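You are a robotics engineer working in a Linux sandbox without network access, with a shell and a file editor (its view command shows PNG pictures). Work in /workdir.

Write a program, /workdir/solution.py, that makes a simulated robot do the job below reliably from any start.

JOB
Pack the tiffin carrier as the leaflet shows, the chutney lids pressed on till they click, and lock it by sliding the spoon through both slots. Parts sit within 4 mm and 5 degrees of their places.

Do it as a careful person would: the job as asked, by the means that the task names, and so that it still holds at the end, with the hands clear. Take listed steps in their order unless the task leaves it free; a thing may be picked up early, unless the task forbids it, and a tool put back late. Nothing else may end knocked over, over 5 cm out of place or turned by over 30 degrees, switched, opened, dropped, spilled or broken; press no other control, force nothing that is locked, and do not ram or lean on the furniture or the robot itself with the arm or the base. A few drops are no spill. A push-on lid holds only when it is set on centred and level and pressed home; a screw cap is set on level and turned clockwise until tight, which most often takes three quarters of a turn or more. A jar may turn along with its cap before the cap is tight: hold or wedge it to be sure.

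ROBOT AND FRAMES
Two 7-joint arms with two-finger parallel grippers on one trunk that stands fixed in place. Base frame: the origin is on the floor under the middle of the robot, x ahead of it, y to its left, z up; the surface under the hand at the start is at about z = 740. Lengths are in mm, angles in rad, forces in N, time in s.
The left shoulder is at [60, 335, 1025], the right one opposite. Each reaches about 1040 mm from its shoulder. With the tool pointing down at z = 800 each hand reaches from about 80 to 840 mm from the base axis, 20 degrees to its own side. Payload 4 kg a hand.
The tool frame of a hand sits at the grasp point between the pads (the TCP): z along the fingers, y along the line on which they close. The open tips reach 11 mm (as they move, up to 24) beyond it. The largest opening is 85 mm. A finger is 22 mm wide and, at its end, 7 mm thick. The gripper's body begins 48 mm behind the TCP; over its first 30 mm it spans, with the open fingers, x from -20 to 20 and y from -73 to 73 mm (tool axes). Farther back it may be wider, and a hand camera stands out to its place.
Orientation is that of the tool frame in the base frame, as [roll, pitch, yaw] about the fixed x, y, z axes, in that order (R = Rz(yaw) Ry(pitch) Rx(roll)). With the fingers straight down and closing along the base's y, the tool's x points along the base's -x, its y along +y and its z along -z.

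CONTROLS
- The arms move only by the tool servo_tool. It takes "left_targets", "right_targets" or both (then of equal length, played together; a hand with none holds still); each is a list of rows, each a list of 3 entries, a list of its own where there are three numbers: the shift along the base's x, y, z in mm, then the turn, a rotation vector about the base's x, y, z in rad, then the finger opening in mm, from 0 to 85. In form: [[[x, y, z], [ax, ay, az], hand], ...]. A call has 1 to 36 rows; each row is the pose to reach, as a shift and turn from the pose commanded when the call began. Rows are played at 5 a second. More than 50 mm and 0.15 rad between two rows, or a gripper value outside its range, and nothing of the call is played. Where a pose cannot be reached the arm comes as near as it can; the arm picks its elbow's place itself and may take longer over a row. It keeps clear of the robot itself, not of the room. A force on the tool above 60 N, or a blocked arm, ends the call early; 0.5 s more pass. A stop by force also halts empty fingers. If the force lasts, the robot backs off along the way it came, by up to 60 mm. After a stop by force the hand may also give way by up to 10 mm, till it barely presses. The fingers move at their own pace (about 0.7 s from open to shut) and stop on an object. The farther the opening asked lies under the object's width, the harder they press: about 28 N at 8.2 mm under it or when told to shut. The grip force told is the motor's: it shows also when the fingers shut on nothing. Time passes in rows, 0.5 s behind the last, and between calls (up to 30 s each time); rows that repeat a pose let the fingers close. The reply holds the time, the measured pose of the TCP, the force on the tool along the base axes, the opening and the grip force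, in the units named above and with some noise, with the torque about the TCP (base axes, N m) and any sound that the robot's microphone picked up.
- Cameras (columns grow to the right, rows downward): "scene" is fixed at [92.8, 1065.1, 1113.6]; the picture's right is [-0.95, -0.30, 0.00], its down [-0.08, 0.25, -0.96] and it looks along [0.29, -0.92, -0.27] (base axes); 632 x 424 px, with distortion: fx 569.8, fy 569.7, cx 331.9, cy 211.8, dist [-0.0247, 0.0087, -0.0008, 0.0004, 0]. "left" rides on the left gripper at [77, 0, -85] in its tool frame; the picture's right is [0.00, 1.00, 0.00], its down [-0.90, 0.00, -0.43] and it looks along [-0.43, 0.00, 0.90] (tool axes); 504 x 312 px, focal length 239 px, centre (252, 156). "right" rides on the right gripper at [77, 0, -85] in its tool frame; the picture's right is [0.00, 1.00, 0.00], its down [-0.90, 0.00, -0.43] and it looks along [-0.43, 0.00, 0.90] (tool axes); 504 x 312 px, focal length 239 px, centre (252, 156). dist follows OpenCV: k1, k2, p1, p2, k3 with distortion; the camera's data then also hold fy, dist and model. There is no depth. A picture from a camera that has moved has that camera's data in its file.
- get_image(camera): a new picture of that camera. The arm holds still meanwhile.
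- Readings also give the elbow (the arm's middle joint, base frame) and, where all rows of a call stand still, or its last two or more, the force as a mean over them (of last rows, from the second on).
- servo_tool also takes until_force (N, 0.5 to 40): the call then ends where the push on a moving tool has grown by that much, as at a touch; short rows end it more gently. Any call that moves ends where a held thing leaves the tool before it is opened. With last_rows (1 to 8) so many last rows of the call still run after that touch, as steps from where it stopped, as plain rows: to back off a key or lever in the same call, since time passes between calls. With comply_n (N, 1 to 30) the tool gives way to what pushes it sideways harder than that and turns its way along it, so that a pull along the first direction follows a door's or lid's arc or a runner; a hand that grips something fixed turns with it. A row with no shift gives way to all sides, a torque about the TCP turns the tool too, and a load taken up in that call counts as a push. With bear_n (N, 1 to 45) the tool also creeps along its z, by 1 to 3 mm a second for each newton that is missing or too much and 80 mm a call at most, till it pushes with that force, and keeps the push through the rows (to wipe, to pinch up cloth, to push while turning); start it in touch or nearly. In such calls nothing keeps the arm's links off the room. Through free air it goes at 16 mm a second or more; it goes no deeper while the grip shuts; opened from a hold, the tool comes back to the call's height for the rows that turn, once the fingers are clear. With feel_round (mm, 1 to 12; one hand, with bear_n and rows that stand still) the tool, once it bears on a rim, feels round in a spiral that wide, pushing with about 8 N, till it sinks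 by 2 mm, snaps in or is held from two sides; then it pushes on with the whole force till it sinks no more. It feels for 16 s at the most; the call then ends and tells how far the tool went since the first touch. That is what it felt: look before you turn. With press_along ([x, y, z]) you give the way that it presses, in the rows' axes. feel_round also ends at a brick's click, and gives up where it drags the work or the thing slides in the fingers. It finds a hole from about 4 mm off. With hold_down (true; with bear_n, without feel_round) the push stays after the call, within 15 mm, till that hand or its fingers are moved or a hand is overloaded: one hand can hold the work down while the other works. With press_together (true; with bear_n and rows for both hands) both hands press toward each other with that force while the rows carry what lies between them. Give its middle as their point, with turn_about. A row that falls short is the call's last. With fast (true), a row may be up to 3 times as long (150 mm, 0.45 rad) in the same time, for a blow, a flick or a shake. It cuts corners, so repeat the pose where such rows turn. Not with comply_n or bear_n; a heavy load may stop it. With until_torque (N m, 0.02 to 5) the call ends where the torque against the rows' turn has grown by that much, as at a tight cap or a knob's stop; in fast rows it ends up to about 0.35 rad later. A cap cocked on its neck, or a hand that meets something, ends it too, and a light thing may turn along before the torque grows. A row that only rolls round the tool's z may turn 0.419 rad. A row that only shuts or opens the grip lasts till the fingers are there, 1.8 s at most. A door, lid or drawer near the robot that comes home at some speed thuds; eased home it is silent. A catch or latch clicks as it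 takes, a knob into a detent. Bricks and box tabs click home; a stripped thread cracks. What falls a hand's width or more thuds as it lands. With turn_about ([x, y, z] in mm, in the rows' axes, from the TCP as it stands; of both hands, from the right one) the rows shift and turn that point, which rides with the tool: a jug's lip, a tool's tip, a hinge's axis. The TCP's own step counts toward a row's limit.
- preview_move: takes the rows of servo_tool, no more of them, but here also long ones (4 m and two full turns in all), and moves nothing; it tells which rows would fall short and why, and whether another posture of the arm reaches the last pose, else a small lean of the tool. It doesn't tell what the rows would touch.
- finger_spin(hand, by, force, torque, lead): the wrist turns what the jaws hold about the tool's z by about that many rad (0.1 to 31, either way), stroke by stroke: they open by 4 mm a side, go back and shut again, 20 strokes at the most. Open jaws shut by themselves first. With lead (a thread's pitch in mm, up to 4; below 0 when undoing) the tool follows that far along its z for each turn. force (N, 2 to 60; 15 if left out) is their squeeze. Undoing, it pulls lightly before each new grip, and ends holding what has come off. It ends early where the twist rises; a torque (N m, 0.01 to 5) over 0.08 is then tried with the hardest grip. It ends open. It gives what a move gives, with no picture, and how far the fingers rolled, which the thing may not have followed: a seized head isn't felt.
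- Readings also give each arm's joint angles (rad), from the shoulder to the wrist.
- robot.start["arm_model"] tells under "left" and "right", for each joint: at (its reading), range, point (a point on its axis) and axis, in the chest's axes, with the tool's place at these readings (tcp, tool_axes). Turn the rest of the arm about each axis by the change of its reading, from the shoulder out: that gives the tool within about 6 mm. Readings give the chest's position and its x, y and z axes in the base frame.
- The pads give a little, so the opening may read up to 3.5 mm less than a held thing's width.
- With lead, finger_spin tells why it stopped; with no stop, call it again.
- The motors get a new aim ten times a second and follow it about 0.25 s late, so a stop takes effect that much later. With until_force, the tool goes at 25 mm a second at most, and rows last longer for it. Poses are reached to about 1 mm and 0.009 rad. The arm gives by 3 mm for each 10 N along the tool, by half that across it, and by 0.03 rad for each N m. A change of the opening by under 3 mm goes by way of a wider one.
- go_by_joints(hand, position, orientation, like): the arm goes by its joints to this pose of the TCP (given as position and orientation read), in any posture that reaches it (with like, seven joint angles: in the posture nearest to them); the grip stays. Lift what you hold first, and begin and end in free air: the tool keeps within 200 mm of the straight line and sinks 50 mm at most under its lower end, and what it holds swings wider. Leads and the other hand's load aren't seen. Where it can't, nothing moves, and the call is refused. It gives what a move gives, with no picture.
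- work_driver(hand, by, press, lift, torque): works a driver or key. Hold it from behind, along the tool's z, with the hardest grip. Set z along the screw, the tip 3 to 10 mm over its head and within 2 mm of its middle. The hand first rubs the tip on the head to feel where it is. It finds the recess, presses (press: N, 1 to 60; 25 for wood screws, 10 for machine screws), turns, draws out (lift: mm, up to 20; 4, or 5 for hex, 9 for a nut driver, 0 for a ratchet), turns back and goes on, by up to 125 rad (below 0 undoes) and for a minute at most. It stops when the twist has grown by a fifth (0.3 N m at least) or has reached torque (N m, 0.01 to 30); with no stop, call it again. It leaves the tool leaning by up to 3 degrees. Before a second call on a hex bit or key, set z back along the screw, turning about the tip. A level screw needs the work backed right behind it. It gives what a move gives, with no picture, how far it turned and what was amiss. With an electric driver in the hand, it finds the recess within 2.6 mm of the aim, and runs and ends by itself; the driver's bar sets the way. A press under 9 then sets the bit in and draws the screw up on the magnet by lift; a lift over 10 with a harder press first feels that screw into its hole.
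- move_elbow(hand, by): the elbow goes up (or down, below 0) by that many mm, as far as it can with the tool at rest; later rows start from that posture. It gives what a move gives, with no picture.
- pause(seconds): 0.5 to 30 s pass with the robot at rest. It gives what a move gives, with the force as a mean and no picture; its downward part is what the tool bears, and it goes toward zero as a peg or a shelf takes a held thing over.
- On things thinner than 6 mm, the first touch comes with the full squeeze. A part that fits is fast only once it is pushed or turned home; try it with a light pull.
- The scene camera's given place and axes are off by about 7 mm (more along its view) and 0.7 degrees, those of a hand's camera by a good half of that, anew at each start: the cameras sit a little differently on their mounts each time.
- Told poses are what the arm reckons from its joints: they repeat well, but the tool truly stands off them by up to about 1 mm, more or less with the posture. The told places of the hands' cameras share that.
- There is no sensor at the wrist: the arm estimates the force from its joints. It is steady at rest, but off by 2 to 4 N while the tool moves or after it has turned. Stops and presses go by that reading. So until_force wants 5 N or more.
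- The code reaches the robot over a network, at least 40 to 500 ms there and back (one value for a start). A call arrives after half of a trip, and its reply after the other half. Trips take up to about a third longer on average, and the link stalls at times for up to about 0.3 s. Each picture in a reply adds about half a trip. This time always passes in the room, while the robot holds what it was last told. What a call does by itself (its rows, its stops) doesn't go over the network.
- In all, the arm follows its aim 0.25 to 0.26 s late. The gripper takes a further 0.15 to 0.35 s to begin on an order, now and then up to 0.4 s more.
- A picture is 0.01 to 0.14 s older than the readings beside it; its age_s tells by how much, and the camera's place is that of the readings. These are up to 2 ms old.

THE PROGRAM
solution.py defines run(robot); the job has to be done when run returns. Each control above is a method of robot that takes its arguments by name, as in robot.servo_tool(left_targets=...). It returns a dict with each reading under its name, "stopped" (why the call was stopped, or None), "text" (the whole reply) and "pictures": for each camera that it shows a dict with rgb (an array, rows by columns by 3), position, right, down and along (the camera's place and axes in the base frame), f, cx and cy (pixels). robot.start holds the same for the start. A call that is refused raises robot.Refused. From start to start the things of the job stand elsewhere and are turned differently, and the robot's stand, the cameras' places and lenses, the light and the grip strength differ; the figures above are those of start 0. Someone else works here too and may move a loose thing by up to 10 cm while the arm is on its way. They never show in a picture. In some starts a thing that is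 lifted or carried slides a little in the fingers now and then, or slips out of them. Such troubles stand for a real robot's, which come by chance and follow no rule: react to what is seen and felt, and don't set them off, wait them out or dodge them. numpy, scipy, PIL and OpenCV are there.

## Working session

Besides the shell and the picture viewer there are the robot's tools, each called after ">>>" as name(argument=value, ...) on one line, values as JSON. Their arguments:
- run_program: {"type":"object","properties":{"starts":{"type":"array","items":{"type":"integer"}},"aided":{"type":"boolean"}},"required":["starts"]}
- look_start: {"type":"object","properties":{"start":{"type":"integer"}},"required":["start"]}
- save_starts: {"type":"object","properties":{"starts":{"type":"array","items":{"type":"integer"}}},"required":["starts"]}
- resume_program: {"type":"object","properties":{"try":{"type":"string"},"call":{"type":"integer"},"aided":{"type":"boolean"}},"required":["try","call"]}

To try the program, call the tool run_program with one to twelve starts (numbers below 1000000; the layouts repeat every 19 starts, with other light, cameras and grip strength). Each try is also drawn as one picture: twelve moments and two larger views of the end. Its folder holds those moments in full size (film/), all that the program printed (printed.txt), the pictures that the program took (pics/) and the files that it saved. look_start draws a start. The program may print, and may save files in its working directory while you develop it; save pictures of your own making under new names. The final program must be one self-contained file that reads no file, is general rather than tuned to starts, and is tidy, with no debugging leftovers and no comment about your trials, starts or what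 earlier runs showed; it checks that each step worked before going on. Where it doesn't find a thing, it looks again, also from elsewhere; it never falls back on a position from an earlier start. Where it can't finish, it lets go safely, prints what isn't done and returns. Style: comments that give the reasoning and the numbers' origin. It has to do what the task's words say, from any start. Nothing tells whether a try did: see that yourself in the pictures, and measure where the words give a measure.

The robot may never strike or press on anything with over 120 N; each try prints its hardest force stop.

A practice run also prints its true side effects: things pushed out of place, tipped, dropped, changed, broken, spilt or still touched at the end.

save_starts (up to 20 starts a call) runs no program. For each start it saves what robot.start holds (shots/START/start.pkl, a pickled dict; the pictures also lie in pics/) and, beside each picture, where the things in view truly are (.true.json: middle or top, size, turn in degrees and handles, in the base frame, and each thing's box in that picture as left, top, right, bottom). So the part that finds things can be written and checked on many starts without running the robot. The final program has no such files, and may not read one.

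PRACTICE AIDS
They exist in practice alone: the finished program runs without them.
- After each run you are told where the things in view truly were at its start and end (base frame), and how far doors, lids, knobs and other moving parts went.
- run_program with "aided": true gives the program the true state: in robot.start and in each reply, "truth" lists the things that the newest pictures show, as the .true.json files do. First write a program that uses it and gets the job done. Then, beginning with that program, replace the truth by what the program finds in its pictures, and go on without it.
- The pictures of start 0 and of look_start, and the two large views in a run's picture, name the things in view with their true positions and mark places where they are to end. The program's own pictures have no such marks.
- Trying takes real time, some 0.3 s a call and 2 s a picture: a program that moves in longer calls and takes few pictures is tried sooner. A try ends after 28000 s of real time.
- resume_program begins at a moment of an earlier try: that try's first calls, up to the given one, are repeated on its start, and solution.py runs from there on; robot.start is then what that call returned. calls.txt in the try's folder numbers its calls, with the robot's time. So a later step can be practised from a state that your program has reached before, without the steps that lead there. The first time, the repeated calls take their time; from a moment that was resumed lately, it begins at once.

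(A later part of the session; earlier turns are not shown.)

```bash
cd /workdir; ls; wc -l src/*; ls tries 2>/dev/null | tail -15; cat dev/lg.sh
```

```text
dev
pics
runs
shots
solution.py
src
start0
tmp
   108 src/a_head.py
    55 src/b_shapes.py
   208 src/c_view.py
   241 src/d_arm.py
   104 src/e_calibrate.py
   130 src/f_steel.py
    97 src/g_colour.py
   217 src/h_parts.py
   210 src/i_bench.py
   190 src/j_plan.py
   319 src/k_hands.py
   127 src/k_threader.py
   317 src/l_job.py
  2323 total
#!/bin/bash
# lg.sh run pattern before after
grep -v "frame err" runs/$1/log.txt | sed 's/tilt 0.[01] //; s/__look//; s/| \(left\|right\)_moment.*//' | grep -B$3 -A${4:-0} -E "$2" | cut -c1-190
```

```bash
cd /workdir; cat src/l_job.py
```

```text
# ---------------------------------------------------------------- the job

MOST_OFF, MOST_ASKEW = 4.0, 5 * DEG  # what the job allows


class Berth:
    """A place in a tin (in the tin's axes), the like parts that may go there, and the one that is there now."""

    def __init__(self, parts, place):
        self.parts, self.place = parts, place
        self.part = None
        self.misses = []  # how far off it showed since it was last touched: x, y and yaw
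        self.nudges = 0


class Packer:
    def __init__(self, robot):
        self.troubles = (Trouble, robot.Refused)
        self.bench = Bench()
        self.hands = Hands(robot, self.bench)

    def look_at_stack(self):
        view = self.hands.look_down(self.bench.frame.pose @ (UPRIGHT_TOP * Z), 140)
        self.bench.note_stack(view)
        return view

    def ways_in(self, part, grips, place):
        """For each arm, the ways to put a part at this place on the stack's top."""
        top = self.bench.top
        finger_floor = top.pose.p[2] + top.finger_floor
        return {arm: ways_to_put(arm, part, grips, [top.pose @ place], self.bench.obstacles(part), finger_floor)
                for arm in self.hands.arms}

    def fetch(self, parts, place):
        """Take the handiest of like parts so that it can be put at this place.
        Returns it, and where to let go of it in the axes of the stack's top."""
        hands, bench = self.hands, self.bench
        seen = [part for part in parts if part in bench.loose and part.pose]
        if not seen:
            raise Trouble(f"no {parts[0].name} is to be seen")
        puts = self.ways_in(seen[0], seen[0].grips, place)
        part = min(seen, key=lambda part: best_transfer(part, part.pose, puts, bench.obstacles(part)).cost)
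        for tries in range(6):
            hands.inspect(part)
            if is_toppled(part.pose):
                hands.stand_up(part)
                continue
            plan, direct = plan_move(bench, part, puts)
            hemmed_in = room_to_take(bench, part, plan) < 3 / (1 + tries)
            if hemmed_in and part in (*bench.pakodas, *bench.caps.values()) and hands.drag_clear(part):
                continue
            if plan.cost == np.inf:
                break
            hands.take(part, plan)
            if direct:
                return part, bench.top.pose.inv @ plan.goal
            hands.set_down(plan.goal)
            part.pose = bench.resting(part, part.pose)
        raise Trouble(f"no grip on the {part.name} serves")

    def stack(self, part):
        """Set a tin or the lid into the frame, its lugs astride the uprights."""
        def hand_at(height, aside=0.0):
            return bench.frame.pose @ Pose((0, aside, height)) @ arm.held.inv

        hands, bench = self.hands, self.bench
        if part in bench.packed:
            return
        rise = FRAME_FLOOR if bench.top is bench.frame else STACK_PITCH
        seat = bench.top.pose.p[2] + rise - TABLE
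        self.fetch([part], Pose(rise * Z))
        arm = hands.arm
        hands.look_past_load(hand_at(UPRIGHT_TOP + 30))
        # A tin's foot could catch on an upright's top or slot. So it comes down beside them and
        # goes in sideways, its foot below the slots and its lugs still above the tops.
        aside = 0 if part is bench.cover else min((-40, 40), key=lambda aside: (
            not arm.reaches(hand_at(UPRIGHT_TOP, aside)), -clearance(hand_at(178, aside), 10, bench.fixed, 60)))
        arm.move(hand_at(UPRIGHT_TOP + 30, aside))
        hands.check_load()
        arm.move(hand_at(178 if aside else UPRIGHT_TOP + 6, aside), 60)
        arm.settle()
        if aside:
            hands.check_load()
            if arm.feel_to(hand_at(178)) > 3:
                raise Trouble(f"the {part.name} does not go in between the uprights")
        try:
            hands.lower(lambda: hand_at(seat - 4), 9, [bench.frame.pose.R @ shift for shift in shifts_round(2.0)])
            hands.check_load()
            there = arm.pose @ arm.held
            if abs(there.p[2] - TABLE - seat) > 4.5 or there.tilt > 4 * DEG:
                raise Trouble(f"the {part.name} is not down on its seat")
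        except Slipped as trouble:  # the uprights guide it to its seat
            print(trouble)
        arm.load = None
        bench.note_packed(part)
        bench.top, part.pose = part, bench.frame.pose @ Pose(seat * Z)
        hands.let_go(12)

    def lower_in(self, parts, seat):
        """Bring one of like parts down to this place in the uppermost tin, and return it."""
        def hand_there():
            bounce = pakoda_bounce(arm.held) if part in bench.pakodas else Pose()
            hand = bench.top.pose @ place.at_height(seat.p[2]) @ bounce.inv @ arm.held.inv
            return bench.over_dividers(hand, arm.opening)

        hands, bench = self.hands, self.bench
        part, place = self.fetch(parts, seat)
        arm = hands.arm
        hands.travel(hand_there() + HOVER * Z, descend=False)
        bench.note_stack(hands.check_load())
        arm.move(hand_there().at_height(arm.pose.p[2]))
        arm.move(hand_there() + HOVER * Z, 70)
        bench.note_stack(hands.check_load(), 4)
        arm.move(hand_there() + (HOVER - 5) * Z)
        hands.lower(hand_there, 4, shifts_round(2.5))
        return part

    def take_stock(self, berths, view):
        """See which berths of the uppermost tin are filled, and how."""
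        bench = self.bench
        view = view.through(bench.top.pose @ ring(TIN_BORE, TIN_HEIGHT)[:, 0])
        for berth in berths:
            # A part that is missing on the table may have slipped into its berth.
            part = berth.part or next((part for part in berth.parts if not part.pose), None)
            if not part:
                continue
            place = bench.top.pose @ berth.place
            guess, sweep = (Pose.flat(place.p, part.pose.yaw), 0.0) if berth.part else (place, np.pi)
            pose, score = part.sight([view], guess, 14, sweep)
            if score > 0.25 and part.colouring(view, pose) > 0.15:
                if not berth.part:
                    bench.note_packed(part)
                berth.part, part.pose = part, Pose(pose.p, pose.R if sweep else guess.R)
            elif berth.part:
                bench.note_lost(part)
                berth.part = None
                raise Trouble(f"a {part.name} is not in its place")

    def measure(self, berths):
        """See how the parts sit in a full tin. One close look errs by about 1 mm and 2 degrees,
        so four are averaged. A part's shaded side shows little colour, so the plain edges count."""
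        bench = self.bench
        for x, y in ((-20, 8), (0, -3), (20, 8), (0, 22)):
            view = self.hands.look_into(bench.top, x, y)
            bench.note_stack(view)
            self.take_stock(berths, view)
            for berth in berths:
                part, place = berth.part, bench.top.pose @ berth.place
                slack = [2, 2, 3, 0.001, 0.001, 0.001 if part.turns == ROUND else 0.3]
                miss = place.inv @ fit_edges([view], part.model, part.pose, slack, (1.5, 1.5, 1, 1))
                berth.misses.append([*miss.p[:2], miss.yaw])
                *shift, yaw = np.median(berth.misses, axis=0)
                part.pose = place @ Pose.flat([*shift, 0], yaw)

    def true_up(self, berth):
        """Nudge a part that sits off its place; returns whether it did. The limits leave room for
        the error of seeing, but a pot's ring gives it 2.4 mm of play. Turning a part also shifts
        it, so the last two of eight nudges only shift."""
        hands, bench, part = self.hands, self.bench, berth.part
        *shift, yaw = np.median(berth.misses, axis=0) * [1, 1, part.turns != ROUND]
        off, askew = np.hypot(*shift), abs(yaw) > MOST_ASKEW - DEG and berth.nudges < 6
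        if off < (3.2 if part.turns == ROUND else 2.2) and not askew:
            return False
        if berth.nudges >= 8:
            plan = NO_PLAN
        elif part in bench.pakodas:  # dragged, it follows about half of the fingers' turn
            twist = np.clip(-1.5 * yaw, -0.4, 0.4) * askew
            plan = plan_drag_toward(hands.arms, part, bench.top.pose @ berth.place.p, twist, bench.obstacles(part))
        else:
            plan = best_transfer(part, part.pose, self.ways_in(part, part.nudges, berth.place), bench.obstacles(part))
        if plan.cost < np.inf:
            berth.misses, berth.nudges = [], berth.nudges + 1
            hands.nudge(part, plan)
        elif off > MOST_OFF or abs(yaw) > MOST_ASKEW:
            print(f"Not done: a {part.name} stays {off:.1f} mm and {abs(yaw) / DEG:.0f} degrees off its place")
        return plan.cost < np.inf

    def fill(self, berths):
        """Fill the uppermost tin, going by what is seen in it, and then set right what is off."""
        self.take_stock(berths, self.look_at_stack())
        for berth in berths:
            if not berth.part:
                berth.part, berth.misses, berth.nudges = self.lower_in(berth.parts, berth.place), [], 0
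                self.bench.note_packed(berth.part)
                self.hands.let_go(7)
                self.take_stock(berths, self.look_at_stack())
        self.measure(berths)
        while [berth for berth in berths if self.true_up(berth)]:
            self.measure(berths)

    def press_till_click(self):
        """Press, harder step by step, till a snap is heard; then ease off."""
        arm = self.hands.arm
        for force in (10, 18, 26):
            arm.servo([arm.pose] * 10, bear_n=force)
            clicked = "snap" in arm.sounds or "click" in arm.sounds
            if clicked:
                break
        arm.servo([arm.pose] * 10, bear_n=3)
        return clicked

    def close_pot(self, colour):
        """Set a pot's lid on and press it home; if it doesn't click, try it a little to the side."""
        hands, bench = self.hands, self.bench
        cap, pot = bench.caps[colour], bench.pots[colour]
        if cap in bench.packed:
            return
        for arm in hands.arms:
            arm.sounds = ""
        self.lower_in([cap], Pose(bench.top.pose.inv @ pot.pose.p + CAP_SEAT * Z))
        arm = hands.arm
        first, shifts = arm.pose, shifts_round(2.0)
        while not self.press_till_click():
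            if not shifts:
                raise Trouble(f"the {cap.name} did not click")
            there = first + shifts.pop()
            arm.follow([arm.pose, arm.pose + 10 * Z, there + 10 * Z], 30)
            arm.feel_to(there)
        bench.note_packed(cap)
        hands.let_go(7)

    def lock(self):
        """One hand slides the spoon through the slots while the other watches from the side."""
        hands, bench = self.hands, self.bench
        self.look_at_stack()
        if bench.spoon in bench.packed:
            return
        self.fetch([bench.spoon], spoon_at(STATIONS[0]) + (TABLE - bench.top.pose.p[2]) * Z)
        arm = hands.arm
        hands.look_past_load(bench.frame.pose @ spoon_at(-UPRIGHT_OUT) @ arm.held.inv + 70 * Z)
        hands.travel(bench.frame.pose @ spoon_at(STATIONS[0]) @ arm.held.inv + 60 * Z)
        threader = Threader(hands)
        try:
            threader.post_watch()
            threader.thread()
        finally:
            hands.park(threader.watcher)

    def push_home(self):
        """Take the spoon by its bowl and slide it the rest of the way."""
        hands, bench = self.hands, self.bench
        spoon, frame = bench.spoon, bench.frame
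        for _ in range(4):
            view = hands.look_down(frame.pose @ (20, 0, UPRIGHT_TOP), 200)
            height = SLOT_Z - SLOT_HALF_HEIGHT + BAR_HALF_HEIGHT + bench.note_stack(view)
            guess = frame.pose @ Pose(frame.pose.inv @ spoon.pose.p * X + height * Z)
            spoon.pose, score = spoon.sight([view], guess, 20, 0.0)
            if score < spoon.least_score:
                raise Trouble("the spoon is not to be seen in the slots")
            tip = (frame.pose.inv @ spoon.pose @ (SPOON_TIP * X))[0]
            if abs(TIP_HOME - tip) < 1.5:
                return
            choices = [(arm, frame.pose @ spoon_at(tip) @ pinch(BOWL_X * X, BOWL_WIDTH, 12, yaw).hand)
                       for arm in hands.arms for yaw in (0, np.pi)]
            arm, hand = min(choices, key=lambda choice: (not choice[0].reaches(choice[1]), choice[0] is not hands.arm))
            hands.use(arm)
            hands.travel(hand + HOVER * Z)
            arm.set_grip(BOWL_WIDTH + 14)
            arm.feel_to(hand)
            arm.close_on(BOWL_WIDTH, 14)
            arm.feel_to(arm.pose + frame.pose.R @ ((TIP_HOME - tip) * X))
            spoon.pose = frame.pose @ spoon_at(TIP_HOME)
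            hands.let_go(14)
        raise Trouble("the spoon does not go home")

    def attempt(self, step, *arguments):
        """Do a step. After trouble, look at the whole table anew and go on from what is there;
        give up when it comes six times with no part packed in between."""
        failures = Counter()
        while True:
            try:
                if failures:
                    self.hands.get_clear()
                if failures or not self.bench.frame.pose:
                    self.hands.survey((0, 25, -25)[sum(failures.values()) % 3])
                return step(*arguments)
            except self.troubles as trouble:
                print(trouble)
                failures[len(self.bench.packed)] += 1
                if max(failures.values()) == 6:
                    raise

    def steps(self):
        """The leaflet's steps as (words, method, arguments), with its places in the tins' axes."""
        bench = self.bench
        sectors = [Pose.flat(43 * level(angle) + TIN_FLOOR * Z, angle)
                   for angle in np.array([30, 150, 210, 330, 90, 270]) * DEG]
        nests = [Pose.flat((x, 0, TIN_FLOOR - bench.eggs[0].bottom), np.pi / 2) for x in (-25, 25)]
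        rings = {"green": Pose((-32, 0, TIN_FLOOR)), "red": Pose((32, 0, TIN_FLOOR))}
        return [("red tin in the frame", self.stack, bench.tins["red"]),
                ("pakodas in it", self.fill, [Berth(bench.pakodas, place) for place in sectors]),
                ("yellow tin on it", self.stack, bench.tins["yellow"]),
                ("eggs in it", self.fill, [Berth(bench.eggs, place) for place in nests]),
                ("green tin on it", self.stack, bench.tins["green"]),
                ("chutney pots in it", self.fill, [Berth([bench.pots[colour]], rings[colour]) for colour in rings]),
                ("lid on the green pot", self.close_pot, "green"),
                ("lid on the red pot", self.close_pot, "red"),
                ("tiffin lid on top", self.stack, bench.cover),
                ("spoon through the slots", self.lock),
                ("spoon pushed home", self.push_home)]

    def pack(self):
        steps = self.steps()
        try:
            while steps:
                self.attempt(*steps[0][1:])
                del steps[0]
        except self.troubles:
            print("Not done:", ", ".join(step[0] for step in steps))
        try:
            self.hands.retire()
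        except self.troubles as trouble:
            print("The hands may not be clear:", trouble)


def run(robot):
    Packer(robot).pack()
```

```bash
cd /workdir; cat src/k_hands.py
```

```text
# ---------------------------------------------------------------- looking, taking, putting

class Hands:
    """The two arms at the bench. One works at a time while the other waits to the side."""

    def __init__(self, robot, bench):
        self.bench = bench
        self.left, self.right = self.arms = Arm(robot, "left"), Arm(robot, "right")
        self.arm = self.left

    def survey(self, shift):
        """Find everything on the table, from viewpoints that are moved by `shift`."""
        views = []
        if self.bench.trays:
            for arm in sorted(self.arms, key=lambda arm: arm is not self.arm):
                self.use(arm)
                self.travel(Pose([400, 200 * arm.sign, 1080], arm.home.R))
                arm.set_grip(85)
                views += self.overview(arm, shift)
        self.bench.note_all(views or self.get_ready(shift))

    def get_ready(self, shift):
        """Calibrate both cameras on the leaflet and find what stands fixed. Returns the overview."""
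        for arm in self.arms:
            arm.follow([arm.pose, arm.pose.at_height(arm.home.p[2])], 150)
            arm.test_strength()
        for arm in self.arms:
            arm.unwind(arm.home)
        sheet, leaning, downward = None, [], []
        for arm, place, bearing in ((self.right, (500, -10, 1080), 32), (self.left, (480, 220, 1080), -15)):
            self.arm = arm
            lean = Pose(place + 2 * shift * Y, turn(np.cross(-Z, level(bearing * DEG)) * 42 * DEG))
            views = []
            for yaw in (45, 135, 225, 315):
                arm.move(lean @ hand_pose((0, 0, 0), (bearing + yaw) * DEG), FAST)
                views.append(arm.look())
            overview = self.overview(arm, shift)
            arm.unwind(arm.home)
            arm.mount, sheet = calibrate(views + overview, sheet or find_leaflet(views))
            leaning, downward = leaning + views, downward + overview
        self.bench.note_leaflet(leaning + downward, sheet)
        self.bench.note_trays(downward)
        return downward

    def overview(self, arm, shift):
        """Three pictures from 440 mm up that cover this arm's half of the table."""
        views = []
        stations = ((130, 1), (440, 1), (280, 0)) if arm is self.left else ((-40, 1), (-320, 1), (-170, 0))
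        for y, straight_down in stations:
            hand = hand_pose((0, 0, 0), np.pi, -CAMERA_TILT * straight_down)
            arm.move(hand + ([475 + shift, y + shift, 1180] - hand @ MOUNT.p), FAST)
            views.append(arm.look())
        return views

    def use(self, arm):
        if arm is not self.arm:
            self.park(self.arm)
            self.arm = arm

    def park(self, arm):
        self.travel(arm.home, arm=arm)
        if abs(arm.joints[2]) > 0.6:  # the elbow has wandered to the side
            arm.unwind(arm.home)

    def lift_needed(self, arm, hand, heights, opening):
        """How much higher the hand must be to clear all things by 20 mm, and not to cramp the arm."""
        points = hand_points(opening)
        if arm.load:
            points = np.concatenate([points, arm.held @ arm.load.surface])
        points = hand @ points
        return max(arm.cramp(hand), (heights(points) + 20 - points[:, 2]).max())

    def travel(self, goal, descend=True, arm=None):
        """Rise, cross over as low as is safe, and come straight down to the goal."""
        arm = arm or self.arm
        heights = self.bench.heights(arm.load, berth=140)
        way = arm.between(arm.pose, goal, level_load=bool(arm.load) and arm.load.turns != 1)
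        zs = np.array([pose.p[2] + self.lift_needed(arm, pose, heights, arm.opening) for pose in way])
        zs = maximum_filter1d(zs, 3, mode="nearest")
        zs = np.minimum(np.maximum.accumulate(zs), np.maximum.accumulate(zs[::-1])[::-1])
        way = [Pose([*pose.p[:2], z], pose.R) for pose, z in zip(way, zs)]
        if zs[0] > arm.pose.p[2] + 3:
            arm.move(way[0])
        arm.follow([arm.pose] + way, FAST)
        arm.raise_elbow()
        if descend and zs[-1] > goal.p[2] + 1:
            arm.move(goal)

    def viewpoint(self, arms, stations, obstacles=None):
        """The handiest arm and hand pose among these (cost, hand pose) pairs."""
        frame = self.bench.frame
        heights, uprights = self.bench.heights(frame, more=obstacles), frame.pose @ frame.surface
        choices = [(cost + abs(arm.winding(hand) - arm.winding(arm.pose)) + 4 * (arm is not self.arm)
                    + abs(apart(arm.wrist(hand), 0) - 450) / 100 + 6 * hand.tilt, arm, hand)
                   for arm in arms for cost, hand in stations]
        for _, arm, hand in sorted(choices, key=lambda choice: choice[0]):
            if (arm.reaches(hand, 1.8) and arm.reaches(hand.at_height(max(hand.p[2], 1030)), 1.5)
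                    and not self.lift_needed(arm, hand, heights, 85.0)
                    and all(clearance(hand + lift * Z, 85, uprights, 20) > 14 for lift in range(0, 160, 15))):
                return arm, hand
        raise Trouble("neither hand can look there")

    def look_from(self, stations):
        arm, hand = self.viewpoint(self.arms, stations)
        self.use(arm)
        self.travel(hand + 30 * Z, descend=False)
        arm.grip = 85.0
        arm.move(hand)
        arm.set_grip(85)
        return arm.look()

    def look_at(self, point, eyes):
        """A picture of a point from one of these (cost, camera place) pairs."""
        return self.look_from([(cost, hand) for cost, eye in eyes for hand in aimed(eye, point)])

    def look_down(self, point, height):
        """A picture from above a point, as nearly straight above as an arm gets."""
        shifts = [0 * Z] + [50 * level(angle) for angle in angles(180, 60)[1:]]
        return self.look_at(point, [(apart(shift, 0) / 25 + lift / 30, point + shift + (height + lift) * Z)
                                    for shift in shifts for lift in (0, 70, 150)])

    def look_into(self, tin, x, y):
        """A steep picture from close above a tin in the frame, the hand to one side of the uprights."""
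        eyes = [(lift / 6, side, tin.pose @ (x, y * side, TIN_HEIGHT + 138 + lift))
                for lift in (0, 20, 50, 100, 170) for side in (-1, 1)]
        return self.look_from([(cost, hand) for cost, side, eye in eyes
                               for hand in aimed(eye, tin.pose @ (x, 35 * side, 0))])

    def inspect(self, part):
        """Look closely at a loose part."""
        view = self.look_down(part.pose.p + part.top * Z, 200 + part.radius)
        pose, score = part.sight([view], Pose.flat(part.pose.p, part.pose.yaw), 10, np.pi if part.tint else 0.0)
        if part.turns == 2:
            pose, score = part.sight_leaning(view, pose, score)
        if score < part.least_score:
            raise Trouble(f"the {part.name} is not where it was")
        if part in self.bench.eggs:
            pose = self.inspect_egg(part, view, pose)
        elif part in self.bench.pakodas:
            pose = self.inspect_pakoda(part, view, pose)
        part.pose = pose

    def inspect_pakoda(self, pakoda, above, pose):
        """Its outline tells whether it has toppled. If it seems so, a look from the side makes sure."""
        middle = pose @ PAKODA_MIDDLE
        if toppling([above], middle, 1.3) is None:
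            return pose
        eyes = [(way / 30, middle + way * (level(angle) + Z)) for angle in angles(180, 45) for way in (130, 170)]
        R = toppling([above, self.look_at(middle, eyes)], middle, 1.45)
        if R is None:
            return pose
        lumps = (PAKODA_LUMPS - PAKODA_MIDDLE) @ R.T
        middle[2] = self.bench.floor(middle) - lumps[:, 2].min()
        found = fit_edges([above.tinted(pakoda.tint)], silhouette(lumps), Pose(middle), [3, 3, 0.01, 1e-4, 1e-4, 1e-4])
        return Pose(found.p - R @ PAKODA_MIDDLE, R)

    def stand_up(self, pakoda):
        lump, plan = plan_righting(self.bench, self.arms, pakoda)
        if plan.cost < np.inf:
            pakoda.pose = None
            self.take(lump, plan)
            self.set_down(plan.goal)
            pakoda.pose = self.bench.resting(pakoda, lump.pose)
        elif not self.drag_clear(pakoda):
            raise Trouble("a toppled pakoda is out of reach")

    def inspect_egg(self, egg, above, pose):
        """A second look, from the side, tells which end is pointed and how far it dips."""
        def sighting(flip, dip):
            found, score = egg.sight([above], Pose.flat(pose.p, pose.yaw + flip, dip), 4, 0.1)
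            guess = search_edges(beside, egg.model, found, 6, 2)[0]
            return found, score + egg.refine(beside, guess, [3, 3, 3, 0.001, 0.001, 0.001])[1]

        eyes = [(abs(skew) * 10 + way / 30, pose.p + way * (level(pose.yaw + side + skew) + Z))
                for side in angles(90, 180) for skew in angles(40, 20) for way in (130, 200)]
        beside = [self.look_at(pose.p, eyes).tinted(egg.tint)]
        return max((sighting(flip, dip) for flip in (0, np.pi) for dip in EGG_DIPS), key=score_of)[0]

    def hover(self, plan, pose, opening):
        """Bring the hand above its grip on a part at this pose, and look from there."""
        self.use(plan.arm)
        self.travel(pose @ plan.take + HOVER * Z, descend=False)
        if self.arm.is_wound_up():
            raise Trouble(f"the {self.arm.side} arm has wound itself up")
        self.arm.set_grip(opening)
        self.arm.move(pose @ plan.take + HOVER * Z, 80)
        return self.arm.look()

    def take(self, part, plan):
        """Grip a part and lift it clear."""
        arm, width = plan.arm, plan.grip.width
        room = room_to_take(self.bench, part, plan)
        part.failed_grips = part.failed_grips + [plan.grip]  # until the part is up
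        view = self.hover(plan, part.pose, width + 5 + np.clip(1.5 * (room - 2), 0, 12))
        pose, score = part.sight([view], part.pose, 6, 0.0)
        if score < part.least_score:
            raise Trouble(f"the {part.name} is not where it was")
        part.pose = Pose(pose.p, turn(Z * wrap(pose.yaw - part.pose.yaw) / 2) @ part.pose.R)
        if arm.feel_to(part.pose @ plan.take) > 3:
            raise Trouble(f"the fingers met something above the {part.name}")
        arm.close_on(width, part.squeeze)
        if not (arm.is_holding() and -8 < arm.opening - width < 5):
            raise Trouble(f"the fingers did not close on the {part.name}")
        # The pads centre the part between them; in the other two directions the hand's miss remains.
        miss = (arm.pose.inv @ part.pose.p - plan.take.inv.p) * [1, 0, 1]
        arm.load, arm.held = part, plan.take.inv + miss
        arm.move(arm.pose + HOVER * Z, 60)
        part.failed_grips.pop()

    def check_load(self):
        """See how the part sits in the fingers now; it may have slid. Returns the view past it."""
        arm, part = self.arm, self.arm.load
        view = arm.look()
        pose, score = part.sight_held(view, view.tool @ arm.held)
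        if score < 0.12:
            raise Trouble(f"the {part.name} has shifted in the fingers")
        arm.held = view.tool.inv @ pose
        return view.past(pose @ part.surface)

    def look_past_load(self, hand):
        """See the stack from near this hand pose, from where the load hides little of it.
        The two arms' reckonings differ by up to 4 mm, so the one that carries has to look."""
        arm, top = self.arm, self.bench.top
        view = self.check_load()
        rim = top.pose @ ring(UPRIGHT_OUT, top.top * (top is not self.bench.frame))[:, 0]

        def shown(shift):
            view.camera = (hand + shift) @ arm.mount
            return arm.reaches(hand + shift) + view.sees(rim).mean() - apart(view.camera.p, top.pose.p) / 400

        self.travel(hand + max((x * X + y * Y for x in range(-180, 181, 20) for y in range(-180, 181, 20)), key=shown))
        self.bench.note_stack(self.check_load())

    def lower(self, hand_there, near, shifts):
        """Lower the load to within `near` of its seat. If it catches on an edge, lift it, see how
        it sits in the fingers now, and try it a little to the side."""
        arm = self.arm
        for tries, shift in enumerate([0 * Z, *shifts]):
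            if tries:
                arm.move(arm.pose + 6 * Z, 30)
                self.check_load()
                arm.move((hand_there() + shift).at_height(arm.pose.p[2]), 30)
            left = arm.feel_to(hand_there() + shift, near=near)
            if left < near:
                return
        raise Trouble(f"the {arm.load.name} caught {left:.0f} mm above its seat")

    def let_go(self, wider):
        arm = self.arm
        if arm.load:
            arm.unload()
        arm.set_grip(arm.opening + wider)
        arm.move(arm.pose + HOVER * Z, 50)

    def set_down(self, pose):
        arm = self.arm
        self.travel(pose @ arm.held.inv + HOVER * Z)
        arm.feel_to(pose @ arm.held.inv, near=6)
        self.let_go(10)

    def drag(self, start, end):
        """With more than 2 N the part tends to stick to the floor and not to the fingers."""
        arm = self.arm
        if arm.feel_to(start + 2 * Z) < 3.5 and arm.touch_down(2.0, 9):
            arm.move(end.at_height(start.p[2]) @ start.inv @ arm.pose, 15)
        arm.move(arm.pose + HOVER * Z, 50)

    def drag_clear(self, part):
        """Drag a part to where there is more room round it. Returns whether there was such a way."""
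        shift = way_out(self.bench, part)
        plan = plan_drag(self.arms, part, shift, 0.0, self.bench.obstacles(part)) if shift.any() else NO_PLAN
        if plan.cost < np.inf:
            self.hover(plan, part.pose, 0)
            self.drag(part.pose @ plan.take, plan.goal @ plan.take)
            part.pose = self.bench.resting(part, plan.goal)
        return plan.cost < np.inf

    def nudge(self, part, plan):
        """Slide a part in the uppermost tin to where the plan has it, pinched or dragged."""
        arm, bench, width = plan.arm, self.bench, plan.grip.width
        place = bench.top.pose.inv @ plan.goal.at_height(part.pose.p[2])
        bench.note_stack(self.hover(plan, part.pose, width and width + 7), 4)
        start, end = (bench.over_dividers(pose @ plan.take, width) for pose in (part.pose, bench.top.pose @ place))
        if not width:
            self.drag(start, end)
        elif arm.feel_to(start) < 3.5:
            arm.close_on(width, part.squeeze)
            arm.feel_to(end)
            self.let_go(8)
        else:
            arm.move(arm.pose + HOVER * Z, 50)
        part.pose = bench.top.pose @ place

    def get_clear(self):
        """After trouble: set a held part back where it came from, and draw the hand up."""
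        arm = self.arm
        arm.settle()
        if arm.load and arm.is_holding():
            self.set_down(arm.load.pose)
            return
        arm.load = arm.held = None
        if arm.is_holding():
            arm.set_grip(arm.opening + 7)
        arm.servo(pace([arm.pose, arm.pose.at_height(min(arm.pose.p[2] + HOVER, arm.home.p[2]))], 50))
        if not arm.reaches(arm.pose, 0.3) or arm.is_wound_up():
            arm.servo(pace([arm.pose, arm.pose.at_height(arm.home.p[2])], 100))
            arm.unwind(arm.home)

    def retire(self):
        """Leave off with the hands empty and clear. A part that can't be taken back is lowered
        till it stands on something."""
        try:
            self.get_clear()
        except Trouble:
            self.arm.feel_to(self.arm.pose.at_height(TABLE))
            self.let_go(10)
        self.park(self.arm)
```

```bash
cd /workdir; cat src/k_threader.py; cat src/d_arm.py
```

```text
# ---------------------------------------------------------------- threading the spoon

TIP_HOME = -92.5  # where the leaflet shows the spoon's tip, along the frame's x
# Where the tip halts on its way: before and behind each slot and the edge of the lid's knob, and between.
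STATIONS = (98, 79, 66, 44, 22, 10, -15, -40, -64, -77)


def spoon_at(tip):
    """The spoon's pose in the frame, on the slots' axis with its tip at this x."""
    return Pose((tip - SPOON_TIP, 0, SLOT_Z))


class Threader:
    """The slots leave the spoon's bar 2.3 mm to each side, and a miss tips the carrier before
    it is felt. So the holding hand's camera sets the spoon straight from above, and the other
    hand's camera sets its height from the side and sees whether the carrier stays put."""

    def __init__(self, hands):
        self.hands, self.bench, self.arm = hands, hands.bench, hands.arm
        self.watcher = next(arm for arm in hands.arms if arm is not hands.arm)
        self.frame = self.bench.frame.pose
        self.carrier = closed_carrier_model(self.frame.inv @ self.bench.cover.pose)
        self.backdrop = None  # the watcher's view without the spoon
        self.band, self.sag = 0.0, Pose()  # where the bar shows, and how far that is from where it was gripped
        self.aim = Pose()  # a correction to the slots' axis, found by trying
        self.pushed = 0.0  # how far the carrier's top has moved along its x

    def hand_at(self, tip):
        return self.frame @ self.aim @ spoon_at(tip + self.pushed) @ self.arm.held.inv

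    def post_watch(self):
        """Post the other hand beside the carrier. Its camera may look below the slots, which lets
        the hand hang more upright, as long as the spoon's way stays in the picture, off the fingers."""
        def shows_way(hand):
            x, y, z = ((hand @ MOUNT).inv @ self.frame @ [(-85, 0, SLOT_Z), (200, 0, SLOT_Z)]).T
            return (abs(x) < 0.92 * z).all() and (abs(y / z + 0.22) < 0.35).all()

        swept = np.concatenate([self.hand_at(tip) @ hand_points(40.0) for tip in STATIONS])
        point = self.frame @ (20, 0, SLOT_Z)
        eyes = [(abs(abs(bearing) - 105) / 8 + rise / 8 + way / 15,
                 point + way * level(self.frame.yaw + bearing * DEG) + rise * Z)
                for bearing in (*range(-145, -70, 10), *range(75, 150, 10))
                for way in (190, 215, 240) for rise in (45, 80, 115)]
        stations = [(cost, hand) for cost, eye in eyes for below in (0, 70, 150)
                    for hand in aimed(eye, point - below * Z) if hand.tilt < 58 * DEG and shows_way(hand)]
        hand = self.hands.viewpoint([self.watcher], stations, swept)[1]
        self.watcher.set_grip(85)
        self.hands.travel(hand, arm=self.watcher)
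        self.watcher.settle()
        view = self.backdrop = self.watcher.look()
        guess = search_edges([view], self.carrier, self.frame, 8, 1.0)[0]
        seen = fit_edges([view], self.carrier, guess, [3, 3, 3, 0.002, 0.002, 0.002])
        view.camera = self.frame @ seen.inv @ view.camera  # as the holding arm reckons

    def carrier_shift(self, view):
        """How far along its x the carrier's edges lie from where they do in the backdrop."""
        backdrop, shifts = self.backdrop, np.arange(-25, 8, 0.25)
        points = self.carrier(self.frame.inv @ backdrop.camera.p)[:, 0]
        was = sample(backdrop.edge_map(0.7), backdrop.project(self.frame @ points))
        now = sample(view.edge_map(0.7), backdrop.project(self.frame @ (points + shifts[:, None, None] * X)))
        return shifts[np.linalg.norm(now - was, axis=2).sum(1).argmin()]

    def gauge_spoon(self, view):
        """Measure the height and the droop of the bar: it is the band that differs from the backdrop.
        Steel shows faintly before steel, so the looks are added up, the older ones fading."""
        arm, backdrop = self.arm, self.backdrop
        spoon = arm.pose @ arm.held @ self.sag.inv
        eye = spoon.inv @ backdrop.camera.p
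        half = BAR_HALF_HEIGHT + BAR_HALF_WIDTH * eye[2] / abs(eye[1])
        exposure = np.median((backdrop.rgb + 1) / (view.rgb + 1), axis=(0, 1))
        change = np.linalg.norm(cv2.GaussianBlur(view.rgb * exposure - backdrop.rgb, (0, 0), 0.6), axis=2)
        xs, zs = np.arange(SPOON_TIP + 8, 40), np.arange(-60, 30, 0.25)
        strip = sample(change, backdrop.project(spoon @ (xs[:, None, None] * X + zs[:, None] * Z)))
        strip /= cv2.dilate(strip, np.ones((1, 17))) + 12  # faint and strong contrast count alike
        inside, around = (cv2.blur(strip, (2 * round(4 * reach) + 1, 1)) for reach in (half, half + 2))
        self.band = 0.8 * self.band + inside - around
        rises, slopes = np.meshgrid(np.arange(-12, 8, 0.25), np.arange(-0.08, 0.25, 0.002))
        cells = (rises[..., None] + slopes[..., None] * (xs - xs[-1]) - zs[0]) * 4
        scores = sample(self.band, np.stack(np.broadcast_arrays(cells, xs - xs[0]), -1)).mean(2)
        best = scores.argmax()
        if scores.max() < 0.03:
            raise Trouble("the spoon can't be made out from the side")
        self.sag = Pose.flat((xs[-1], 0, rises.flat[best]), 0, -np.arctan(slopes.flat[best])) @ Pose(-xs[-1] * X)
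        arm.held = arm.pose.inv @ spoon @ self.sag

    def watch(self):
        view = self.watcher.look()
        self.arm.settle()
        self.gauge_spoon(view)
        return self.carrier_shift(view)

    def advance(self, back, tip):
        """Bring the tip from one station to the next. If it pushes the carrier, draw it back and
        try it a little to the side; once through the first slot, by turning it about that."""
        arm, aim = self.arm, self.aim
        slot = Pose((UPRIGHT_IN, 0, SLOT_Z))
        for y, z in ((0, 0), (0, -1.5), (0, 1.5), (2.5, 0), (-2.5, 0), (0, -3), (0, 3)):
            swing = slot @ Pose(R=turn(np.array([0, z, -y]) / (2 * UPRIGHT_IN))) @ slot.inv
            self.aim = aim @ (Pose((0, y, z)) if back > UPRIGHT_OUT else swing)
            arm.feel_to(self.hand_at(back))
            left = arm.feel_to(self.hand_at(tip))
            if self.watch() > self.pushed - 2 and left < 2:
                return
            arm.feel_to(self.hand_at(back + 3))
            self.pushed = self.watch()
        raise Trouble("the spoon's tip does not find the slot")

    def thread(self):
        arm = self.arm
        arm.move(self.hand_at(STATIONS[0]))
        try:
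            self.watch()
            self.hands.check_load()
            for back, tip in zip(STATIONS, STATIONS[1:]):
                self.advance(back, tip)
            # On as far as the pads allow, 3 mm short of the upright.
            pads = arm.held.inv @ hand_points(arm.opening)
            arm.feel_to(self.hand_at(UPRIGHT_OUT + 3 + SPOON_TIP - pads[pads[:, 2] < 25, 0].min()))
        except Trouble:
            if arm.load:
                arm.feel_to(self.hand_at(STATIONS[0]))
            raise
        self.bench.note_packed(arm.unload())
        arm.set_grip(BOWL_WIDTH + 12)
        arm.move(arm.pose + self.frame.R @ (30 * X) + HOVER * Z, 60)


# ---------------------------------------------------------------- arms

FAST = 220.0  # mm/s through free air
GRIP_STEP = 3.1  # a smaller change of the opening would go by way of a wider one
FINGERS_DOWN = np.diag([-1.0, 1.0, -1.0])
UPPER_ARM, FOREARM, WRIST_TO_TCP = 421.0, 314.0, 309.5  # from the arm model
RIGHT_SHOULDER = np.array([60.0, -335.0, 1025.0])
MAST = np.array([-66.0, 0.0, 0.0])  # the pole between the arms, 60 thick


def hand_pose(p, yaw, pitch=0.0, roll=0.0):
    """Fingers down, the camera looking along `yaw`. Pitch swings the tips that way,
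    roll swings them along the line on which they close."""
    return Pose(p, turn(Z * yaw) @ turn(-Y * pitch) @ turn(X * roll) @ FINGERS_DOWN)


def aimed(eye, point):
    """The hand poses that put the camera at `eye`, looking at a point."""
    along = unit(point - eye)
    swing = Pose(R=turn(unit(np.cross(-Z, along)) * np.arccos(-along[2])))
    hands = [swing @ hand_pose((0, 0, 0), yaw, -CAMERA_TILT) for yaw in angles(180, 15)[1:]]
    return [hand + (eye - hand @ MOUNT.p) for hand in hands]


def lean_and_yaw(pose):
    """Split a tool orientation into a yaw and a lean (a level turn vector) after it."""
    fingers = pose.R[:, 2]
    lean = unit(np.cross(-Z, fingers)) * np.arccos(np.clip(-fingers[2], -1, 1))
    return lean, heading(-(turn(-lean) @ pose.R)[:, 0])


def pace(path, speed, turn_speed=0.65):
    """A path as rows 0.2 s apart, easing in and out. A row may span 50 mm and 0.15 rad."""
    places, turns = np.array([pose.p for pose in path]), Rotation.from_matrix([pose.R for pose in path])
    steps = np.maximum(np.linalg.norm(np.diff(places, axis=0), axis=1) / speed,
                       (turns[1:] * turns[:-1].inv()).magnitude() / turn_speed)
    times = np.r_[0, (steps + 1e-6).cumsum()]
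    shares = []
    while sum(shares) < times[-1] * 5:  # each call of 36 rows begins and ends at rest
        count = int(np.clip(np.ceil(times[-1] * 5 - sum(shares)) + 2, 3, 36))
        shares += [min(1, (min(row, count - 1 - row) + 0.5) / 2) for row in range(count)]
    at = np.minimum(np.cumsum(shares) / sum(shares), 1) * times[-1]
    return [Pose([np.interp(t, times, column) for column in places.T], R)
            for t, R in zip(at, Slerp(times, turns)(at).as_matrix())]


class Arm:
    def __init__(self, robot, side):
        self.robot, self.side = robot, side
        self.sign = 1 if side == "left" else -1
        self.shoulder = RIGHT_SHOULDER * [1, -self.sign, 1]
        self.mount = MOUNT
        self.home = hand_pose([380, 520 * self.sign, 1130], np.pi + 0.5 * self.sign)
        self.grip = 85.0
        self.strength = None
        self.bias = np.zeros(6)
        self.load = self.held = None  # the part in the fingers, and its pose in tool axes
        self.sounds = ""
        self.take_in(robot.start)

    def take_in(self, reply):
        self.reply = reply
        self.sounds += str(reply.get("heard") or "")
        self.read()

    def read(self):
        reply = self.reply
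        orientation = Rotation.from_euler("xyz", reply[self.side + "_orientation"]).as_matrix()
        self.pose = Pose(reply[self.side + "_position"] + self.bias[:3], turn(self.bias[3:]) @ orientation)
        self.opening = reply[self.side + "_grip_width"]
        self.squeeze = reply[self.side + "_gripper_force"]
        self.joints = np.array(reply[self.side + "_joint angles"])

    def is_at(self, pose):
        miss = pose.inv @ self.pose
        return np.linalg.norm(miss.p) < 5 and np.linalg.norm(turn_vector(miss.R)) < 0.04

    def is_holding(self):
        return self.squeeze > 2 and self.opening > 2

    def unload(self):
        """Note that the load is left where the hand has it now, and return it."""
        part = self.load
        part.pose = self.pose @ self.held
        self.load = self.held = None
        return part

    def wrist(self, pose):
        return pose.p - WRIST_TO_TCP * pose.R[:, 2] - self.shoulder

    def posture(self, pose):
        """Joint angles for a pose, with the elbow straight above the shoulder-wrist line."""
        wrist = self.wrist(pose)
        span, bearing = np.linalg.norm(wrist), heading(wrist)
        elbow = np.arccos(np.clip((span ** 2 - UPPER_ARM ** 2 - FOREARM ** 2) / (2 * UPPER_ARM * FOREARM), -1, 1))
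        shoulder = np.arccos(wrist[2] / span) - heading(UPPER_ARM * X + FOREARM * level(elbow))
        forearm = turn(Z * bearing) @ turn(Y * (shoulder + elbow))
        local = forearm.T @ pose.R
        twist, bend = heading(local[:, 2]), np.arccos(np.clip(local[2, 2], -1, 1))
        if abs(twist) > np.pi / 2:
            twist, bend = wrap(twist + np.pi), -bend
        roll = heading((turn(-Y * bend) @ turn(-Z * twist) @ local)[:, 0])
        return np.array([-self.sign * bearing, shoulder, 0, elbow, self.sign * twist, bend,
                         self.sign * wrap(roll + np.pi)])

    def reaches(self, pose, margin=1.0):
        """Whether the joints stay well inside their ranges (2.53, 2.04 and 3.05 rad),
        and the wrist clear of the mast and the other shoulder."""
        q, wrist = self.posture(pose), self.wrist(pose) + self.shoulder
        return (0.3 * margin < q[3] < 2.53 - 0.07 * margin and abs(q[5]) < 2.04 - 0.12 * margin
                and abs(q[6] + q[4] * np.cos(q[5])) < 3.05 - 0.3 * margin
                and apart(wrist, MAST) > 105 and np.linalg.norm(wrist - self.shoulder * [1, -1, 1]) > 220)

    def cramp(self, pose):
        """How much higher the hand must be to keep the wrist 265 mm from the shoulder, which is
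        as close as the elbow lets it come."""
        wrist = self.wrist(pose)
        return max(0, np.sqrt(265 ** 2 - apart(wrist, 0) ** 2) - wrist[2]) if apart(wrist, 0) < 265 else 0

    def passes(self, start, goal):
        """Whether it reaches all along a way, without the wrist bending back and turning over."""
        poses = [pose + self.cramp(pose) * Z for pose in self.between(start, goal)[::2]]
        return all(self.reaches(pose, 0.5) and self.posture(pose)[5] > 0.1 for pose in poses)

    def winding(self, pose):
        """The yaw, counted so that it never passes the wrist's dead angle, where the camera
        looks away from the shoulder."""
        bearing = heading(self.wrist(pose))
        return bearing + (lean_and_yaw(pose)[1] - bearing) % (2 * np.pi)

    def between(self, start, goal, level_load=False):
        """Closely spaced poses on a straight way. With a level load the lean turns with the hand."""
        first, last = lean_and_yaw(start)[0], lean_and_yaw(goal)[0]
        yaw, swing = self.winding(start), self.winding(goal) - self.winding(start)
        count = 2 + int(max(np.linalg.norm(goal.p - start.p) / 15, (np.linalg.norm(last - first) + abs(swing)) / 0.1))
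        poses = []
        for s in np.linspace(0, 1, count):
            lean = (turn(Z * level_load * swing * s) @ first * (1 - s)
                    + turn(Z * level_load * swing * (s - 1)) @ last * s)
            poses.append(Pose(start.p + s * (goal.p - start.p), turn(lean)) @ hand_pose((0, 0, 0), yaw + s * swing))
        return poses

    def servo(self, poses, **options):
        """Play poses as rows. Returns why the call was stopped, or None."""
        rows = [[(pose.p - self.pose.p).tolist(), turn_vector(pose.R @ self.pose.R.T).tolist(), float(self.grip)]
                for pose in poses]
        self.take_in(self.robot.servo_tool(**{self.side + "_targets": rows}, **options))
        if self.load and (not self.is_holding() or "left the tool" in (self.reply["stopped"] or "")):
            raise Slipped(f"the {self.unload().name} slipped out of the fingers")
        return self.reply["stopped"]

    def follow(self, path, speed):
        """Go through free air; anything that keeps the hand from its goal is Trouble."""
        poses = pace(path, speed)
        for first in range(0, len(poses), 36):
            leg = poses[first:first + 36]
            stopped = self.servo(leg)
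            # Rows count from the commanded pose, which after a touch is not the measured one.
            if not stopped and not self.is_at(leg[-1]):
                self.settle()
                stopped = self.servo(pace([self.pose, leg[-1]], 60)[:36])
            if stopped or not self.is_at(leg[-1]):
                raise Trouble(f"the {self.side} hand did not get there: {stopped or 'it fell short'}")

    def move(self, goal, speed=100.0):
        self.follow(self.between(self.pose, goal), speed)

    def feel_to(self, goal, force=7.0, near=2.0):
        """Go gently till the hand gets there or meets something. Returns the way that is left.

        The force is off by up to 4 N on the move, so a stop counts only when it comes twice
        at one place, or `near` the goal.
        """
        stop = np.inf
        while True:
            poses = pace([self.pose, goal], 24.0)
            stopped = self.servo(poses[:36], until_force=force)
            left = np.linalg.norm(goal.p - self.pose.p)
            if left < near or left > stop - 1.5 or not stopped and len(poses) <= 36:
                return left
            stop = left

    def touch_down(self, force, way):
        """Sink step by step till something bears this force; at rest the reading is steady enough
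        for that. Returns whether it came within this way."""
        def push_after(step):
            self.servo([self.pose + -step * Z] * 5)
            return self.reply[self.side + "_mean force"][2]

        free = push_after(0.3)
        return any(push_after(0.7) > free + force for _ in range(round(way / 0.7)))

        self.grip = np.clip(opening, 0, 85)
        self.servo([self.pose])

    def test_strength(self):
        self.set_grip(0)
        self.settle()
        self.strength = self.squeeze
        self.set_grip(85)

    def close_on(self, width, force):
        """Close on a thing with about this force; the full strength comes 8.2 mm under its width.
        A step that ends barely under a soft thing's width can bring the full strength too, and
        dent it. So it goes well under in one step."""
        self.set_grip(width - max(8.2 * force / self.strength, 4.5))
        if self.squeeze < force / 3:
            self.set_grip(self.grip - GRIP_STEP)

    def unwind(self, pose):
        """Go by the joints to the plain elbow-up posture that `posture` assumes."""
        self.take_in(self.robot.go_by_joints(
            hand=self.side, position=pose.p.tolist(), like=self.posture(pose).tolist(),
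            orientation=Rotation.from_matrix(pose.R).as_euler("xyz").tolist()))

    def raise_elbow(self):
        """Over many moves the elbow wanders to the side, where `reaches` no longer holds."""
        if abs(self.joints[2]) > 0.5:
            self.take_in(self.robot.move_elbow(hand=self.side, by=200))

    def is_wound_up(self):
        """Whether a wrist joint is near its end, or the elbow has come round over the shoulder."""
        return abs(self.joints[2]) > 1.5 or abs(self.joints[4:]).max() > 2.9

    def settle(self):
        self.take_in(self.robot.pause(seconds=0.5))

    def look(self):
        """A picture at rest: the hand still drifts by about 1 mm as a move ends.

        The camera's told place is steadier than the TCP reading and differs from it by
        about 1 mm, so the readings are brought to agree with it.
        """
        self.settle()
        view = View(self.robot.get_image(camera=self.side)["pictures"][self.side], self.opening, self.mount)
        self.bias += 0.3 * np.r_[view.tool.p - self.pose.p, turn_vector(view.tool.R @ self.pose.R.T)]
        self.read()
        return view
```

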